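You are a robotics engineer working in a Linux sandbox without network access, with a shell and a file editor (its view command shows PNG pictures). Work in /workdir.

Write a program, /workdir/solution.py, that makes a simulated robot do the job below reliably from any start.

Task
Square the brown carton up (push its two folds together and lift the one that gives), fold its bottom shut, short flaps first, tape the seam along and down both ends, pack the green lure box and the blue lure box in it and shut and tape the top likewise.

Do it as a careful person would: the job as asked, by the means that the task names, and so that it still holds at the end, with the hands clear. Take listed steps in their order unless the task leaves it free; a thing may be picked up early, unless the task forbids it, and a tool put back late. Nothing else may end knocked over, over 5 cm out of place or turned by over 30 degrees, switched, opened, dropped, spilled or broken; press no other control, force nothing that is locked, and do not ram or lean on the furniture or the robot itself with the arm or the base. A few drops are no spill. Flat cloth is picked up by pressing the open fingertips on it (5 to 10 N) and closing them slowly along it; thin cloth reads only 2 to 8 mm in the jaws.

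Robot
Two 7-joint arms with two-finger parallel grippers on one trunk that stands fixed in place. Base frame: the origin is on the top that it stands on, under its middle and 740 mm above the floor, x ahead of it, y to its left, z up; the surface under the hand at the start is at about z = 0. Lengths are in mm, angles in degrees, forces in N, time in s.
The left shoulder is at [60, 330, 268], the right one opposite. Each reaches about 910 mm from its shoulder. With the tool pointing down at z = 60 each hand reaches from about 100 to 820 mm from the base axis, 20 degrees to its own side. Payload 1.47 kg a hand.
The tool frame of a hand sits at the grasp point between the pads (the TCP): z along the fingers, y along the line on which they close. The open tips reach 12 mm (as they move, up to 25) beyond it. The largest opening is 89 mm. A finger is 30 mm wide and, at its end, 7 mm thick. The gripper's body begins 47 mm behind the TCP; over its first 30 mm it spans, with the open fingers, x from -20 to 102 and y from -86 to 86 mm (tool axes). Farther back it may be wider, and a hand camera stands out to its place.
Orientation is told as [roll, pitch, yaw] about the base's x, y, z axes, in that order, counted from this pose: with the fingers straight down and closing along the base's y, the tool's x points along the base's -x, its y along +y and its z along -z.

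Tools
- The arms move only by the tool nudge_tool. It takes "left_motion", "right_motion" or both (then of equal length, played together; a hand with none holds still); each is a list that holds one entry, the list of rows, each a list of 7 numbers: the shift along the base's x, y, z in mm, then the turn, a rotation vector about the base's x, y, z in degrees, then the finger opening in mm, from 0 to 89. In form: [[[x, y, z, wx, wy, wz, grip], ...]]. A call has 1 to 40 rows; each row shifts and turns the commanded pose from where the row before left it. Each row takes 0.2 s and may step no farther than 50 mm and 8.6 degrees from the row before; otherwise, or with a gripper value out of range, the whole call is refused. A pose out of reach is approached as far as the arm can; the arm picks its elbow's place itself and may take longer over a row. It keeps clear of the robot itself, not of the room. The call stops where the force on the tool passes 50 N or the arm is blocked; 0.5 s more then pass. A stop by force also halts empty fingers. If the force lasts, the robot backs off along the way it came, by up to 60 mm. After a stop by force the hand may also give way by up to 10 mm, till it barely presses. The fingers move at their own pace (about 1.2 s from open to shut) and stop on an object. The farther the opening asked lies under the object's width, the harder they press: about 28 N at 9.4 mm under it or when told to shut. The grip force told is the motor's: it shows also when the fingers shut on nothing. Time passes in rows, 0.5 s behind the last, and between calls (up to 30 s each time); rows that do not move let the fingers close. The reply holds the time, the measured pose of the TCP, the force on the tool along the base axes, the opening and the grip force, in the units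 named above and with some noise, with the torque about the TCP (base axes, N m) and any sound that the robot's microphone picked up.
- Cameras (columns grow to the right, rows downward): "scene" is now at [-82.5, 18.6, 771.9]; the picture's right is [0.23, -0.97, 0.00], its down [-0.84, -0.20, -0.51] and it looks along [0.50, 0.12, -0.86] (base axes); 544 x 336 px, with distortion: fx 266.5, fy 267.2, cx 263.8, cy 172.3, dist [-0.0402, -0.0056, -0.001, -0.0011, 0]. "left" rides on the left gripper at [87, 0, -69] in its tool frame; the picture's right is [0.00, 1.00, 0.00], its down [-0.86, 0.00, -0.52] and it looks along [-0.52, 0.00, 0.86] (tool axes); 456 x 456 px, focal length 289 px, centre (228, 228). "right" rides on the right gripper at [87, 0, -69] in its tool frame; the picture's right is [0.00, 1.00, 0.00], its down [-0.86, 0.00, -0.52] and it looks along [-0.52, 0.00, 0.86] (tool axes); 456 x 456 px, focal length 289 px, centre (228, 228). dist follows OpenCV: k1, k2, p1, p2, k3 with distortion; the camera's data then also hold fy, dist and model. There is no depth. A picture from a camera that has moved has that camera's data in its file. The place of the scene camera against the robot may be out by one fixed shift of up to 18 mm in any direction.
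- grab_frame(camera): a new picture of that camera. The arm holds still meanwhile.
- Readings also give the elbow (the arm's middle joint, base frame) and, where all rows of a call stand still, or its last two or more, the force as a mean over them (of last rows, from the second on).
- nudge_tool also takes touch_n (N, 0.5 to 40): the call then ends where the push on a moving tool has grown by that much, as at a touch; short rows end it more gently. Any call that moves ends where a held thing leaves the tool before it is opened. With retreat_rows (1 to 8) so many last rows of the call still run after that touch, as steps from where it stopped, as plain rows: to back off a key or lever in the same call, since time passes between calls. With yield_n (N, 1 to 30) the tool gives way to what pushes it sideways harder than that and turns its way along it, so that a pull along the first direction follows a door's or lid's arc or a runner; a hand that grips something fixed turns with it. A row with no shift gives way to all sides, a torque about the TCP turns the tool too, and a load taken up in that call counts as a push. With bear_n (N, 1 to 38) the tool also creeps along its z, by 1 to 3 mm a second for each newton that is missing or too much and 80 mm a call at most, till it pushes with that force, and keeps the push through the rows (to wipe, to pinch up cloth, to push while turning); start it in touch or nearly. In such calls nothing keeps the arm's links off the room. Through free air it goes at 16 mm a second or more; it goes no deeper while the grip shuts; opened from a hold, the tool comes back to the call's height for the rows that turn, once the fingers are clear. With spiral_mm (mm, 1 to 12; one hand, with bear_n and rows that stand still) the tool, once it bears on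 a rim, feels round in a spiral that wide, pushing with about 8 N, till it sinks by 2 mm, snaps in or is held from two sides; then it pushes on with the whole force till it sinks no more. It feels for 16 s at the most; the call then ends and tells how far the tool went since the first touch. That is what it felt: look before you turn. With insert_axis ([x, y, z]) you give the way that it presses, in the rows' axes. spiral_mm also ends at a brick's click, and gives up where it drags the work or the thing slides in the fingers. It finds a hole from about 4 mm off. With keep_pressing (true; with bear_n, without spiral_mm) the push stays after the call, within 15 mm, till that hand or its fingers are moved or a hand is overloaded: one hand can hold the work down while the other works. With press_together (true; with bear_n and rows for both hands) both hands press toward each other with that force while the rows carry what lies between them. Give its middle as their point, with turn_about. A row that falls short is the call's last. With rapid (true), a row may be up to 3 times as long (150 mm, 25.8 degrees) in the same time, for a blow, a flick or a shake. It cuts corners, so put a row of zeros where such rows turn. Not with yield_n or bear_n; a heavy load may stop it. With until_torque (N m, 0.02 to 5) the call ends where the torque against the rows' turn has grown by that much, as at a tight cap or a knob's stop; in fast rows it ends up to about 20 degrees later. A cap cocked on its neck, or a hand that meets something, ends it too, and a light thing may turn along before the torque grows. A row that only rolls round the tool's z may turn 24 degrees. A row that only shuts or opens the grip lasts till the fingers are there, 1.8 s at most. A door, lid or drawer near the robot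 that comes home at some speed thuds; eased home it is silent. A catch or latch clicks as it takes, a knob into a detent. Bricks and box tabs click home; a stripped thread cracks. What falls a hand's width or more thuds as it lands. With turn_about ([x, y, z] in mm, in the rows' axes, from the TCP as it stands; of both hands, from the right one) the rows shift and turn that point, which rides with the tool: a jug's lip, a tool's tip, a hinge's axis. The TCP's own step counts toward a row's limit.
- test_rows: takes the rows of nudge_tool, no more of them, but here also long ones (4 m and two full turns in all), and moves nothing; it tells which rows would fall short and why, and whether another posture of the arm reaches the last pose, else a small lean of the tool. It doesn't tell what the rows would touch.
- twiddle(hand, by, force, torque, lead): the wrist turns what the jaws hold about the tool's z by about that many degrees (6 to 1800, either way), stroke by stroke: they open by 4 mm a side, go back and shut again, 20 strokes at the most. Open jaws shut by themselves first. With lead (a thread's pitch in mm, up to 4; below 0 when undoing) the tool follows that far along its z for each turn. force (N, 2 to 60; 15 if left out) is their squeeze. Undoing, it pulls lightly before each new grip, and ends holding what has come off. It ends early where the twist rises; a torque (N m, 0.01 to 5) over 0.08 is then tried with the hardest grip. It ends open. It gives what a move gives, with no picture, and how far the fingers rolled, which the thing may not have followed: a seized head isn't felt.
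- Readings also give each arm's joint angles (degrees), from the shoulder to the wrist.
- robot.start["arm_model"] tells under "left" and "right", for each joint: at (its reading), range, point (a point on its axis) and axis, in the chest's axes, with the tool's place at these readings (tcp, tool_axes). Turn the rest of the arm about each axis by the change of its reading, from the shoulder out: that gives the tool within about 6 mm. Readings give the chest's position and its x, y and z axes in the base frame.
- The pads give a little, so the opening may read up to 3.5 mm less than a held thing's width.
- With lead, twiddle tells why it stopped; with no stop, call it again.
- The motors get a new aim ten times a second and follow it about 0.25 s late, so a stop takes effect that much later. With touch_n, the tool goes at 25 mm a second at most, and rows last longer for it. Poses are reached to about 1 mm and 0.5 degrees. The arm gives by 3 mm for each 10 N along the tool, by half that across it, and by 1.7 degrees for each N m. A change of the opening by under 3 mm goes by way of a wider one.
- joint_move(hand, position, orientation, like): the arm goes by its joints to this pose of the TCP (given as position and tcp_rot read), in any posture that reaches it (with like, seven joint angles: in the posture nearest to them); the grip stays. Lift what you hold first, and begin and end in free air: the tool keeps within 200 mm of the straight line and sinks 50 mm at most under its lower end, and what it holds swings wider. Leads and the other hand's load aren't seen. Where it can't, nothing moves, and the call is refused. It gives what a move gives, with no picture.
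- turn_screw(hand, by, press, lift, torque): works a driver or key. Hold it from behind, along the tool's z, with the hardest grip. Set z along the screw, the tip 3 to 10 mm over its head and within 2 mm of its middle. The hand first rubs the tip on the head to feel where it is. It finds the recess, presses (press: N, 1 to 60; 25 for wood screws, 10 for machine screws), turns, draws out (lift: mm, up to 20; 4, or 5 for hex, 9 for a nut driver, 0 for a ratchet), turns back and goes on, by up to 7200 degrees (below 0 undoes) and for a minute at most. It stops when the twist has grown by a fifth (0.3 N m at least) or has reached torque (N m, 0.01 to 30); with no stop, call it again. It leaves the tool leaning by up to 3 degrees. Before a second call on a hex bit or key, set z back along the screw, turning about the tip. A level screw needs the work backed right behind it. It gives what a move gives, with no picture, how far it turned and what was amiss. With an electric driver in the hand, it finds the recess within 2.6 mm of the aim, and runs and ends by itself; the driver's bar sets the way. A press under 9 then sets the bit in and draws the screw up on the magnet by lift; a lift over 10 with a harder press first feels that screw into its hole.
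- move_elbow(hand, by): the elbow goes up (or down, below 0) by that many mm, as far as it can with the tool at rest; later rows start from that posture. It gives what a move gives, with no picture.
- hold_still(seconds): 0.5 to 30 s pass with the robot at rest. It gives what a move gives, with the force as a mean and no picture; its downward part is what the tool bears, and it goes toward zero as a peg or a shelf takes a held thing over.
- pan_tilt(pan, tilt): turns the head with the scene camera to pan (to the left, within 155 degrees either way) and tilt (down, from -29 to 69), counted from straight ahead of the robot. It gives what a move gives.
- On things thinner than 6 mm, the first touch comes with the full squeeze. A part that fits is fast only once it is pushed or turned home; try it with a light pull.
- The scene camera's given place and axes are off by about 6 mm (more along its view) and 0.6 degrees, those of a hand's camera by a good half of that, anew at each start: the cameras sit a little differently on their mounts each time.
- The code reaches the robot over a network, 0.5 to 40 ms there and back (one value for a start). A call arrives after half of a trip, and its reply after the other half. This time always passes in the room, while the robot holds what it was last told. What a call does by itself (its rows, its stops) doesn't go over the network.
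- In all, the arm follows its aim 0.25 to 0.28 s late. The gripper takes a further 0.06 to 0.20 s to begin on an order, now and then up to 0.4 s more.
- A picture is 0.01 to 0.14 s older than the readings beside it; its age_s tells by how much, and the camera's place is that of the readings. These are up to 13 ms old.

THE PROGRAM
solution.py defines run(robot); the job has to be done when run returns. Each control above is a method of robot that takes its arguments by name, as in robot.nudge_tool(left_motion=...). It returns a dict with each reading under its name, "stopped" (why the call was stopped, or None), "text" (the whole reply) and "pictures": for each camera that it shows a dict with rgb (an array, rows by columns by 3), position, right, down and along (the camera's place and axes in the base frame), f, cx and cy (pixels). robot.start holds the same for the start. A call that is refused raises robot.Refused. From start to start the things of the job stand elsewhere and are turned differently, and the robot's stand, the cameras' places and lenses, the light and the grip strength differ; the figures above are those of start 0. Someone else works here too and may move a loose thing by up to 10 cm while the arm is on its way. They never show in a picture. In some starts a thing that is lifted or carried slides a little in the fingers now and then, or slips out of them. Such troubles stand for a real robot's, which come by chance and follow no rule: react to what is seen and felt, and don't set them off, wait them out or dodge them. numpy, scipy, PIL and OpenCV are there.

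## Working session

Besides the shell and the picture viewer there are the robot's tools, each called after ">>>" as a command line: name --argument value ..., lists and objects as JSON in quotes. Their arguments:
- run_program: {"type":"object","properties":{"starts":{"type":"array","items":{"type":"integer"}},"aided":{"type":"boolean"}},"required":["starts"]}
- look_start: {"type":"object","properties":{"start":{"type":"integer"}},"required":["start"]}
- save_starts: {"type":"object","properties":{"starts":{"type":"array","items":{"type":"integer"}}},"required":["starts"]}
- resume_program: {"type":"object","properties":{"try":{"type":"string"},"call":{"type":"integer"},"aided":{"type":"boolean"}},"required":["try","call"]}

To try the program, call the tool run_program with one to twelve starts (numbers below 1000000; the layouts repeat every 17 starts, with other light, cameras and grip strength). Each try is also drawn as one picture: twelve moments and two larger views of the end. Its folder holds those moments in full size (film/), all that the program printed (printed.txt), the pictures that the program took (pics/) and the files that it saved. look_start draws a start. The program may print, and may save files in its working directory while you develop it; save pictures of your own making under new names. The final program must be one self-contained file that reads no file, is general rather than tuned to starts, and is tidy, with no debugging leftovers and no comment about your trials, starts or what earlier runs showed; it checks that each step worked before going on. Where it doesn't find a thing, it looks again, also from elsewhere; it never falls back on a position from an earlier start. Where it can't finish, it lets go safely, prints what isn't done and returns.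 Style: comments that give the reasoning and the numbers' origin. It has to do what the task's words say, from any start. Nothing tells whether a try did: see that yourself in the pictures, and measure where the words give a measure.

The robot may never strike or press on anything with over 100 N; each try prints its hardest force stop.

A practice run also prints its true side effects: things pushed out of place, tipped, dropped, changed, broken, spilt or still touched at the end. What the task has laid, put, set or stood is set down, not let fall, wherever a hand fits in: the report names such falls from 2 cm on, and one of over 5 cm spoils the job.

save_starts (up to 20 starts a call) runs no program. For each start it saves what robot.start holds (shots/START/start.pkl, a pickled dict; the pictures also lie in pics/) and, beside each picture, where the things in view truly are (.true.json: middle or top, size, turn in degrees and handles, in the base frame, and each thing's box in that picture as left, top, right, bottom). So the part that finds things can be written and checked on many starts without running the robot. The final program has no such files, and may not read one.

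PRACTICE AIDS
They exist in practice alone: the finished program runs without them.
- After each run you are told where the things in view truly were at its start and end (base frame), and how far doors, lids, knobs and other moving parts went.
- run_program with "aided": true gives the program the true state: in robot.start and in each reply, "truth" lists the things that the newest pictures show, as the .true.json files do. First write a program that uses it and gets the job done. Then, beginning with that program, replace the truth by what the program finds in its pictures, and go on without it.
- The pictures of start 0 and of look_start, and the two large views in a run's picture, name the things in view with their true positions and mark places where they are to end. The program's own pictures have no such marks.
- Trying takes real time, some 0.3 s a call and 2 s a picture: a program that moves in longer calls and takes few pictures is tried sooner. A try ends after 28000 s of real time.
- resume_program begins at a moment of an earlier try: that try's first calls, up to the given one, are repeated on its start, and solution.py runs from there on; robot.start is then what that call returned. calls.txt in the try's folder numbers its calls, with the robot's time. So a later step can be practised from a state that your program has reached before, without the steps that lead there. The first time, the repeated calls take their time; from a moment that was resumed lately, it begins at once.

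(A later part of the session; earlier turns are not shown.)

```bash
cd /workdir; ls; ls src dev runs | head -120; wc -l src/*; cat src/a_geom.py
```

```text
__pycache__
dev
pics
runs
shots
solution.py
src
start0
v
dev:
b
c1.py
crop
e1.py
e10.py
e11.py
e12.py
e13.py
e14.py
e14b.py
e15.py
e16.py
e17.py
e18.py
e19.py
e2.py
e20.py
e21.py
e3.py
e4.py
e5.py
e6.py
e7.py
e8.py
e9.py
fake.py
harness.py
kin.py
last
lib0.py
mk.sh
mont.py
off.py
plan.py
pr
scan.py
t.py
truth_eyes.py
vis0.py

runs:
002_start10
003_start10
004_start6
005_start6
006_start12
007_start12
008_start12
009_start12
010_start12
011_start7
012_start7
013_start7
014_start7
015_start7
016_start7
017_start7
018_start7
019_start7
020_start12
021_start12
022_start12
023_start12
024_start12
025_start12
026_start12
027_start12
028_start12
029_start12
030_start12
031_start12
032_start12
033_start12
034_start12
035_start12
036_start12
037_start12
038_start12
039_start12
040_start12
041_start12
042_start12
043_start12
044_start12
045_start12
046_start7
047_start7
048_start7
049_start7
050_start7

src:
a_geom.py
b_arm.py
d_job.py
  202 src/a_geom.py
  267 src/b_arm.py
  521 src/d_job.py
  990 total
"""Square up a flat carton, tape its bottom, pack two lure boxes and tape its top.

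Lengths are in mm, angles in degrees and forces in N, all in the robot's base frame.
A pose is a pair (TCP, matrix whose columns are the tool's axes).
"""
import itertools
import re

import cv2
import numpy as np
from scipy.spatial.transform import Rotation

X, Y, Z = np.eye(3)
LEFT, RIGHT = HANDS = ('left', 'right')
SIDE = {LEFT: 1, RIGHT: -1}
OTHER = {LEFT: RIGHT, RIGHT: LEFT}
TOOL_DOWN = np.diag([-1., 1., -1.])       # the attitude that roll, pitch and yaw count from

# The carton, as measured with the hand cameras.
LONG, SHORT, CARD = 220., 150., 4.        # inside lengths of its walls; thickness of the card
FLAP = 76.                                # from a flap's crease to its edge
LONG_CREASE, SHORT_CREASE = 43.3, 39.3    # the flaps' creases, from the middle of the walls
HALF_OPEN = LONG_CREASE + FLAP            # height of that middle when it stands on open flaps
HALF_SHUT = LONG_CREASE + CARD / 2        # and when it stands on shut ones
END = LONG / 2 + CARD                     # from the middle to the outside of an end wall
FLAT = LONG + SHORT                       # from fold to fold while it is flat
LURE_BOX = np.array([165., 50., 32.])
LURES = ('green', 'blue')

# The tape gun lies on its side. Its axes: a from handle to roller, c up, b = c x a; the origin is
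# on the bench under the middle of its outline.
ROLL_AT, ROLL_RADIUS, HUB_RADIUS, ROLL_TOP = np.array([34., 10., 0.]), 56., 38., 54.
ROLLER_AT, ROLLER_RADIUS = np.array([141., -50., 29.]), 12.5
HANDLE_AT, HANDLE_SIZE = np.array([-90., -17., 29.]), np.array([135., 22., 30.])
GUN_BALLS = [(141, -50, 29, 28), (100, -30, 29, 35), (34, 10, 29, 62), (-70, -17, 29, 20),
             (-110, -17, 29, 20), (-145, -17, 29, 20)]     # middles and radii that cover it
GUN_GRASP = np.array([-50., -17., 32.])   # as near to the roll as the fingers fit

# Places chosen so that both arms reach all that they must with room to spare.
SQUARING_FOLD = np.array([320., 105., 0.])    # the flat carton's left fold
DRAG_AT = 130.                                # from there to the fingers that slide it
WORK_PLACE = np.array([300., -35., 0.])       # the standing carton, its long side along y


class Trouble(Exception):
    """A step did not do what it should."""


def vec(*values):
    return np.array(values, float)


def unit(v):
    return np.asarray(v, float) / np.linalg.norm(v)


def cos(angle):
    return np.cos(np.radians(angle))


def sin(angle):
    return np.sin(np.radians(angle))


def wrap(angle, period=360):
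    return (angle + period / 2) % period - period / 2


def heading(yaw):
    return vec(cos(yaw), sin(yaw), 0)


def yaw_of(v):
    return np.degrees(np.arctan2(v[1], v[0]))


def level(point, z=0.):
    return vec(point[0], point[1], z)


def rot(axis, angle):
    return cv2.Rodrigues(unit(axis) * np.radians(angle))[0]


def turn_between(start, end):
    return Rotation.from_matrix(end @ start.T).as_rotvec(degrees=True)


def attitude(along, camera):
    """Tool axes with the fingers along one direction and the camera toward another."""
    z = unit(along)
    x = unit(camera - z * (camera @ z))
    return np.column_stack([x, np.cross(z, x), z])


def upright(camera, lean=0.):
    """Fingers down; the wrist leans toward the camera's side, or away from it when below 0."""
    return attitude(-Z * cos(lean) - camera * sin(lean), camera)


def tip_length(opening):
    """How far the tips reach beyond the TCP: 12.2 when open, and they swing on 55 mm links."""
    return 12.2 + np.sqrt(55 ** 2 - (35.5 - (89 - opening) / 2) ** 2) - 42.


def on_tips(point, axes, opening=0.):
    """The pose that puts the fingertips' leading edge at a point below them. Tips are 30 wide."""
    edge = -15 * np.clip(axes[2, 0] / sin(3), -1, 1)
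    return point - axes @ vec(edge, 0, tip_length(opening)), axes


def shifted(pose, by):
    return pose[0] + by, pose[1]


def backed_off(pose, distance):
    return shifted(pose, -pose[1][:, 2] * distance)


def swung(pose, pivot, turn):
    return pivot + turn @ (pose[0] - pivot), turn @ pose[1]


def steps_between(start, end, step, turn):
    shift, angle = np.linalg.norm(end[0] - start[0]), np.linalg.norm(turn_between(start[1], end[1]))
    return max(1, int(np.ceil(max(shift / step, angle / turn) - 1e-6)))


def blend(start, end, count):
    """So many evenly spaced poses, the last of which is the end."""
    turn = np.radians(turn_between(start[1], end[1]))
    return [(start[0] + (end[0] - start[0]) * t, cv2.Rodrigues(turn * t)[0] @ start[1])
            for t in np.arange(1, count + 1) / count]


def block_distance(points, block):
    """Distance of points from a block (middle, axes, half sizes); below 0 inside it."""
    middle, axes, half = block
    beyond = np.abs((points - middle) @ axes) - half
    return np.linalg.norm(np.maximum(beyond, 0), axis=-1) + np.minimum(beyond.max(axis=-1), 0)


def block_corners(block):
    middle, axes, half = block
    return middle + (np.array(list(itertools.product((-1, 1), repeat=3))) * half) @ axes.T


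def block_between(low, high):
    return (vec(*low) + high) / 2, np.eye(3), (vec(*high) - low) / 2



class Carton:
    """The standing carton: its middle on the bench, its long direction (to the left), its waist's height."""

    def __init__(self, middle, along, waist):
        self.middle, self.along, self.waist = level(middle), unit(level(along)), waist
        self.ahead = np.cross(self.along, Z)
        self.top = waist + HALF_SHUT

    def at(self, ahead, along, height):
        return self.middle + self.ahead * ahead + self.along * along + Z * height

    def block(self, top):
        return self.at(0, 0, top / 2), np.column_stack([self.ahead, self.along, Z]), vec(SHORT / 2 + CARD, END, top / 2)

    def on_flap(self, outward, axes, angle, radius, opening=0., aside=0.):
        """The pose in which the fingertips touch an upper flap from outside, folded in by an angle.

        radius counts from the crease, aside along it (to the left of a long flap, ahead on a short one)."""
        if abs(outward @ self.along) > .5:
            crease = self.at(aside, 0, self.waist + SHORT_CREASE) + outward * (LONG + CARD) / 2
        else:
            crease = self.at(0, aside, self.waist + LONG_CREASE) + outward * (SHORT + CARD) / 2
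        up, out = Z * cos(angle) - outward * sin(angle), Z * sin(angle) + outward * cos(angle)
        tips = np.array([axes @ vec(x, y * (7 + opening / 2), tip_length(opening)) for x in (-15, 15) for y in (-1, 1)])
        depth = tips @ out
        share = np.exp((depth.min() - depth) / 3)       # the touch passes smoothly from edge to edge
        tcp = crease + up * radius - share @ tips / share.sum()
        return tcp + out * (CARD / 2 - ((tcp + tips - crease) @ out).min()), axes


def lure_block(middle, along):
    return level(middle, LURE_BOX[2] / 2), np.column_stack([along, np.cross(Z, along), Z]), LURE_BOX / 2


def flat_block(fold, across):
    """The flat carton from the middle of its left fold and the direction from its right fold to that."""
    return (level(fold - across * FLAT / 2, 6), np.column_stack([np.cross(across, Z), across, Z]),
            vec(HALF_OPEN, FLAT / 2, 6))


def rim(block):
    """Points round a lying block's outline, 10 mm over the bench."""
    t = np.linspace(-1, 1, 13)
    square = np.vstack([np.column_stack([t, 0 * t + side, 0 * t]) for side in (-1, 1)])
    points = block[0] + (np.vstack([square, square[:, [1, 0, 2]]]) * block[2]) @ block[1].T
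    return points * vec(1, 1, 0) + Z * 10


def gap_between(one, other):
    return min(block_distance(rim(one), other).min(), block_distance(level(other[0], 10), one))
```

```bash
cd /workdir; cat src/b_arm.py
```

```text
# ---------------------------------------------------------------------------------------------
# Arms and room
# ---------------------------------------------------------------------------------------------

# What the arms keep out of, measured with the head camera and widened to hold wherever it stands.
ROOM = [block_between(*corners) for corners in (
    ((-900, -900, -200), (900, 900, 0)),        # the bench
    ((-900, -900, 0), (900, -685, 1200)),       # the wall on the right
    ((485, -900, 630), (900, 900, 665)),        # the shelf
    ((500, 30, 0), (900, 480, 70)),             # the baskets
    ((500, -900, 0), (900, -400, 125)),
    ((380, 250, 0), (500, 440, 60)),            # the socks
    ((365, -900, 0), (500, -615, 62)))]
ROOM.append((vec(620, -170, 75), rot(Y, 36), vec(100, 270, 165)))     # the leaning leaflet
ROOM.append((vec(-45, 0, 400), rot(Y, -4), vec(45, 35, 420)))         # the head's mast

# Balls (x, y, z in the tool's axes, radius) that cover the wrist, the gripper and its camera.
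HAND_BALLS = np.array([[0, 0, -260, 48], [0, 0, -215, 48], [0, 0, -170, 48], [0, 0, -130, 48],
                       [0, 0, -90, 42], [0, 45, -75, 35], [0, -45, -75, 35], [85, 0, -80, 27],
                       [-40, 0, -105, 25]], float)
FINGER_BALLS = np.array([[0, 30, -5, 27], [0, -30, -5, 27]], float)


class Arm:
    """One arm's kinematics, for many postures (rows of seven angles) at once."""

    def __init__(self, model, chest):
        self.zero = np.radians(model['at'])
        self.low, self.high = np.array(model['range'], float).T
        self.axes = np.array([unit(axis) for axis in model['axis']])
        self.cross = np.array([np.cross(np.eye(3), axis) for axis in self.axes])
        points = np.vstack([model['point'], model['tcp']]) + chest
        self.base, self.links = points[0], np.diff(points, axis=0)
        u, _, v = np.linalg.svd(np.array(model['tool_axes'], float).T)
        self.tool = u @ v
        self.to_bend = -230 * np.sign(self.links[3] @ self.axes[4])     # the forearm is cranked
        # Postures to search from: elbow up and forearm ahead.
        self.seeds = np.random.RandomState(0).uniform([-70, -50, -80, 70, -70, 30, -170],
                                                      [90, 40, 80, 160, 70, 110, 170], (48, 7))

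    def forward(self, postures):
        """TCP, tool axes, and a point on each joint with its axis."""
        angles = (np.radians(postures) - self.zero)[..., None, None]
        turns = np.eye(3) + np.sin(angles) * self.cross + (1 - np.cos(angles)) * (self.cross @ self.cross)
        for joint in range(1, 7):
            turns[:, joint] = turns[:, joint - 1] @ turns[:, joint]
        points = self.base + np.cumsum(np.einsum('nkij,kj->nki', turns, self.links), axis=1)
        joints = np.concatenate([np.broadcast_to(self.base, (len(points), 1, 3)), points[:, :6]], axis=1)
        return points[:, 6], turns[:, 6] @ self.tool, joints, np.einsum('nkij,kj->nki', turns, self.axes)

    def solve(self, pose, postures, rounds):
        """Least change of the postures that reaches a pose, as the arm's own control moves it."""
        for _ in range(rounds):
            tcp, tool, joints, axes = self.forward(postures)
            turn = Rotation.from_matrix(pose[1] @ tool.transpose(0, 2, 1)).as_rotvec()
            miss = np.hstack([pose[0] - tcp, 200 * turn])       # a radian counts as 200 mm
            error = np.linalg.norm(miss, axis=1)
            miss *= (80 / np.maximum(error, 80))[:, None]
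            jacobian = np.concatenate([np.cross(axes, tcp[:, None] - joints), 200 * axes], axis=2)
            damped = np.linalg.solve(jacobian.transpose(0, 2, 1) @ jacobian + 60 * np.eye(6), miss[..., None])
            postures = np.clip(postures + np.degrees(jacobian @ damped)[..., 0], self.low, self.high)
        return postures, error

    def balls(self, postures, extra=None):
        """Middles and radii of balls that cover the arm from the upper arm to the hand."""
        tcp, tool, joints, axes = self.forward(postures)
        bend = joints[:, 4] + axes[:, 4] * self.to_bend
        links = [(joints[:, 1], joints[:, 2], (.5, .75, 1), 55), (joints[:, 3], bend, (0, .5, 1), 55),
                 (bend, joints[:, 4], (.25, .5, .75, 1), 45)]
        hand = HAND_BALLS if extra is None else np.vstack([HAND_BALLS, extra])
        middles = np.stack([a + (b - a) * t for a, b, places, _ in links for t in places], axis=1)
        middles = np.concatenate([middles, tcp[:, None] + hand[:, :3] @ tool.transpose(0, 2, 1)], axis=1)
        return middles, np.r_[[radius for _, _, places, radius in links for _ in places], hand[:, 3]]

    def clearance(self, postures, blocks, balls=None, extra=None):
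        """The least gap to some blocks and balls, and to the robot's two pedestals."""
        middles, radii = self.balls(postures, extra)
        gap = np.min([block_distance(middles, block) for block in blocks], axis=0)
        for side, first, radius in ((1, 7, 62), (-1, 0, 90)):   # its own can only meet its forearm
            nearest = np.clip(middles * Z, 0, 290) + level(self.base * vec(1, side, 1))
            away = np.linalg.norm(middles - nearest, axis=2) - radius
            gap[:, first:] = np.minimum(gap, away)[:, first:]
        if balls is not None:
            away = np.linalg.norm(middles[:, :, None] - balls[0], axis=3) - balls[1]
            gap = np.minimum(gap, away.min(axis=2))
        return (gap - radii).min(axis=1)

    def postures_for(self, poses, present, balls=None):
        """Postures at the first pose from which the arm can run through the rest, and their margins."""
        starts, error = self.solve(poses[0], np.vstack([present, self.seeds]), 45)
        starts = starts[(error < .5) & (starts[:, 5] > -10) & (np.abs(starts[:, [2, 4]]) < 125).all(axis=1)]
        postures, margin = starts, np.full(len(starts), 999.)
        path = [poses[0]] + [pose for a, b in zip(poses, poses[1:])
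                             for pose in blend(a, b, steps_between(a, b, 35, 10))]
        for pose in path if len(starts) else ():
            before = postures
            postures, error = self.solve(pose, postures, 4)
            to_limit = np.minimum(postures - self.low, self.high - postures).min(axis=1)
            jump = np.abs(postures - before).max(axis=1)        # large near a singular posture
            # A degree to a joint's end counts as 3 mm of room.
            margin = np.min([margin, 3 * to_limit, 110 - 2.5 * jump, np.where(error < 2, 999, -999),
                             self.clearance(postures, ROOM, balls)], axis=0)
        return starts, margin

    def route_margin(self, start, ends, blocks, balls, extra):
        """Room along the joints' straight way to each end posture; its very ends count for less."""
        t = np.linspace(0, 1, 15)[1:]
        way = (start + (ends - start)[:, None] * t[:, None]).reshape(-1, 7)
        gap = self.clearance(way, blocks, balls, extra).reshape(len(ends), -1)
        here = self.clearance(start[None], blocks, balls, extra)
        grace = np.maximum(20 - here, 0) * (1 - t) ** 2 + np.maximum(20 - gap[:, -1:], 0) * t ** 2
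        # joint_move refuses ways that stray 200 mm from the straight line or sink by 50 mm.
        tcp = self.forward(way)[0].reshape(len(ends), -1, 3)
        first, last = self.forward(start[None])[0][0], tcp[:, -1:]
        line = last - first
        along = np.clip(((tcp - first) * line).sum(axis=2) / ((line ** 2).sum(axis=2) + 1e-6), 0, 1)
        stray = np.linalg.norm(tcp - first - along[..., None] * line, axis=2)
        sink = np.minimum(first[2], last[..., 2]) - tcp[..., 2]
        return np.min([gap + grace, 195 - stray, 3 * (48 - sink)], axis=0).min(axis=1)


class Rig:
    """The robot's controls, with the commanded poses kept and the replies checked."""

    def __init__(self, robot):
        self.robot, self.last = robot, dict(robot.start)
        chest = vec(*self.last['chest position'])
        self.arm = {hand: Arm(self.last['arm_model'][hand], chest) for hand in HANDS}
        self.pose = {hand: self.measured(hand) for hand in HANDS}
        self.opening = {hand: min(self.width(hand), 89.) for hand in HANDS}
        self.load = {hand: np.empty((0, 4)) for hand in HANDS}      # balls round what a hand holds
        self.things = {}                                            # blocks round what lies about
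        self.sounds = []

    def measured(self, hand):
        turn = Rotation.from_euler('xyz', self.last[hand + '_tcp_rot'], degrees=True)
        return vec(*self.last[hand + '_position']), turn.as_matrix() @ TOOL_DOWN

    def force(self, hand):
        return vec(*self.last[hand + '_wrist_force'])

    def width(self, hand):
        return self.last[hand + '_width']

    def posture(self, hand):
        return vec(*self.last[hand + '_joint angles'])

    def balls(self, hand):
        middles, radii = self.arm[hand].balls(self.posture(hand)[None], np.vstack([FINGER_BALLS, self.load[hand]]))
        return middles[0], radii

    def call(self, control, **arguments):
        reply = getattr(self.robot, control)(**arguments)
        self.last.update(reply)
        for heard in re.findall(r'^heard: (.*)$', reply['text'], re.M):
            self.sounds += heard.split(', ')
        return reply

    def wait(self, seconds):
        self.call('hold_still', seconds=seconds)

    def move(self, paths, step=40., grip=None, settle=0, **options):
        """Run hands through equally long lists of poses. Tells whether a touch ended the move.

        grip gives new openings; settle adds rows at rest, over which the force is averaged."""
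        self.opening.update(grip or {})
        ways = {hand: [self.pose[hand]] for hand in paths}
        for ends in zip(*paths.values()):
            count = max(steps_between(way[-1], end, step, 8.) for way, end in zip(ways.values(), ends))
            for way, end in zip(ways.values(), ends):
                way += blend(way[-1], end, count)
        ways = {hand: way[1:] + way[-1:] * settle for hand, way in ways.items()}
        while any(ways.values()):
            motions = {}
            for hand, way in ways.items():
                motions[hand + '_motion'] = [[
                    [*map(float, b[0] - a[0]), *map(float, turn_between(a[1], b[1])), float(self.opening[hand])]
                    for a, b in zip([self.pose[hand]] + way, way[:40])]]
            reply = self.call('nudge_tool', **motions, **options)
            stop, short = reply['stopped'], 'out of reach' in reply['text']
            if not stop and not short:
                self.pose.update({hand: way[:40][-1] for hand, way in ways.items()})
                ways = {hand: way[40:] for hand, way in ways.items()}
                continue
            self.pose.update({hand: self.measured(hand) for hand in (HANDS if stop else paths)})
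            if stop and 'as was asked' in stop:
                return True
            slipped = re.search(r'row (\d+) \((left|right) hand\): the held thing left', stop or '')
            if slipped and not len(self.load[slipped[2]]):
                # A flap that slid out from between empty fingers is no loss: go on from that row.
                rest = {hand: way[min(int(slipped[1]), len(way) - 1):] for hand, way in ways.items()}
                return self.move(rest, step, **options)
            raise Trouble(stop or 'a pose is out of reach')
        return False

    def go(self, hand, *poses, grip=None, **options):
        return self.move({hand: list(poses)}, grip=None if grip is None else {hand: grip}, **options)

    def shift(self, hand, by, **options):
        return self.go(hand, shifted(self.pose[hand], by), **options)

    def set_grip(self, **openings):
        self.move({hand: [self.pose[hand]] for hand in openings}, grip=openings)

    def press(self, hand, direction, force, stiffness, most, free=np.zeros(3)):
        """Advance by small steps till the hand pushes with a force; free is what it reads in the air.

        Unlike a stop by touch, this leaves the other hand's push as it is. Tells the way gone."""
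        gone = 0.
        for _ in range(20):
            missing = force + (self.force(hand) - free) @ direction
            if abs(missing) < 1 + .1 * force:
                return gone
            step = float(np.clip(missing / stiffness, -6, 6))
            gone += step
            if abs(gone) > most:
                break
            self.shift(hand, direction * step, step=3, settle=2)
        raise Trouble(f'the {hand} hand finds nothing firm to press on')

    def margin(self, hand, poses):
        """The best margin with which a hand could run through these poses."""
        return self.arm[hand].postures_for(poses, self.posture(hand))[1].max(initial=-999)

    def travel(self, hand, poses, mind_other=True):
        """Go through free air to the first pose, in a posture that suits the others as well."""
        arm, other = self.arm[hand], self.balls(OTHER[hand])
        ends, margins = arm.postures_for(poses, self.posture(hand), other if mind_other else None)
        if margins.max(initial=-999) < 0:
            raise Trouble(f'the {hand} hand cannot reach {np.round(poses[0][0])}')
        good = margins >= min(margins.max() - 8, 30)
        ends, margins = ends[good], margins[good]
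        blocks, extra = ROOM + list(self.things.values()), np.vstack([FINGER_BALLS, self.load[hand]])

        def best_from(start):
            room = arm.route_margin(start, ends, blocks, other, extra)
            merit = 3 * np.minimum(room, 25) + .5 * np.minimum(margins, 50) - .06 * np.abs(ends - start).sum(axis=1)
            return room[merit.argmax()], merit.max(), ends[merit.argmax()]

        start = self.posture(hand)
        room, _, end = best_from(start)
        route = [end]
        if room < 12:
            # Go round by way of a posture between the two with the hand raised or drawn in.
            vias = (start + end) / 2 + np.random.RandomState(1).uniform(-1, 1, (150, 7)) * vec(35, 30, 30, 30, 30, 30, 40)
            vias = np.clip(vias, arm.low + 10, arm.high - 10)
            rooms = np.minimum(arm.clearance(vias, blocks, other, extra), np.minimum(
                arm.route_margin(start, vias, blocks, other, extra), arm.route_margin(end, vias, blocks, other, extra)))
            pick = (np.minimum(rooms, 30) - .02 * np.abs(vias - (start + end) / 2).sum(axis=1)).argmax()
            if rooms[pick] > room:
                room, route = rooms[pick], [vias[pick], end]
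        if room < 0:
            raise Trouble(f'the {hand} hand has no free way to {np.round(poses[0][0])}')
        for posture in route:
            tcp, tool = poses[0] if posture is end else [part[0] for part in arm.forward(posture[None])[:2]]
            angles = Rotation.from_matrix(tool @ TOOL_DOWN.T).as_euler('xyz', degrees=True)
            try:
                reply = self.call('joint_move', hand=hand, position=tcp.tolist(), orientation=angles.tolist(),
                                  like=posture.tolist())
            except self.robot.Refused as refusal:
                raise Trouble(str(refusal)) from None
            self.pose[hand] = self.measured(hand)
            if reply['stopped']:
                self.pose[OTHER[hand]] = self.measured(OTHER[hand])
                raise Trouble(reply['stopped'])
```

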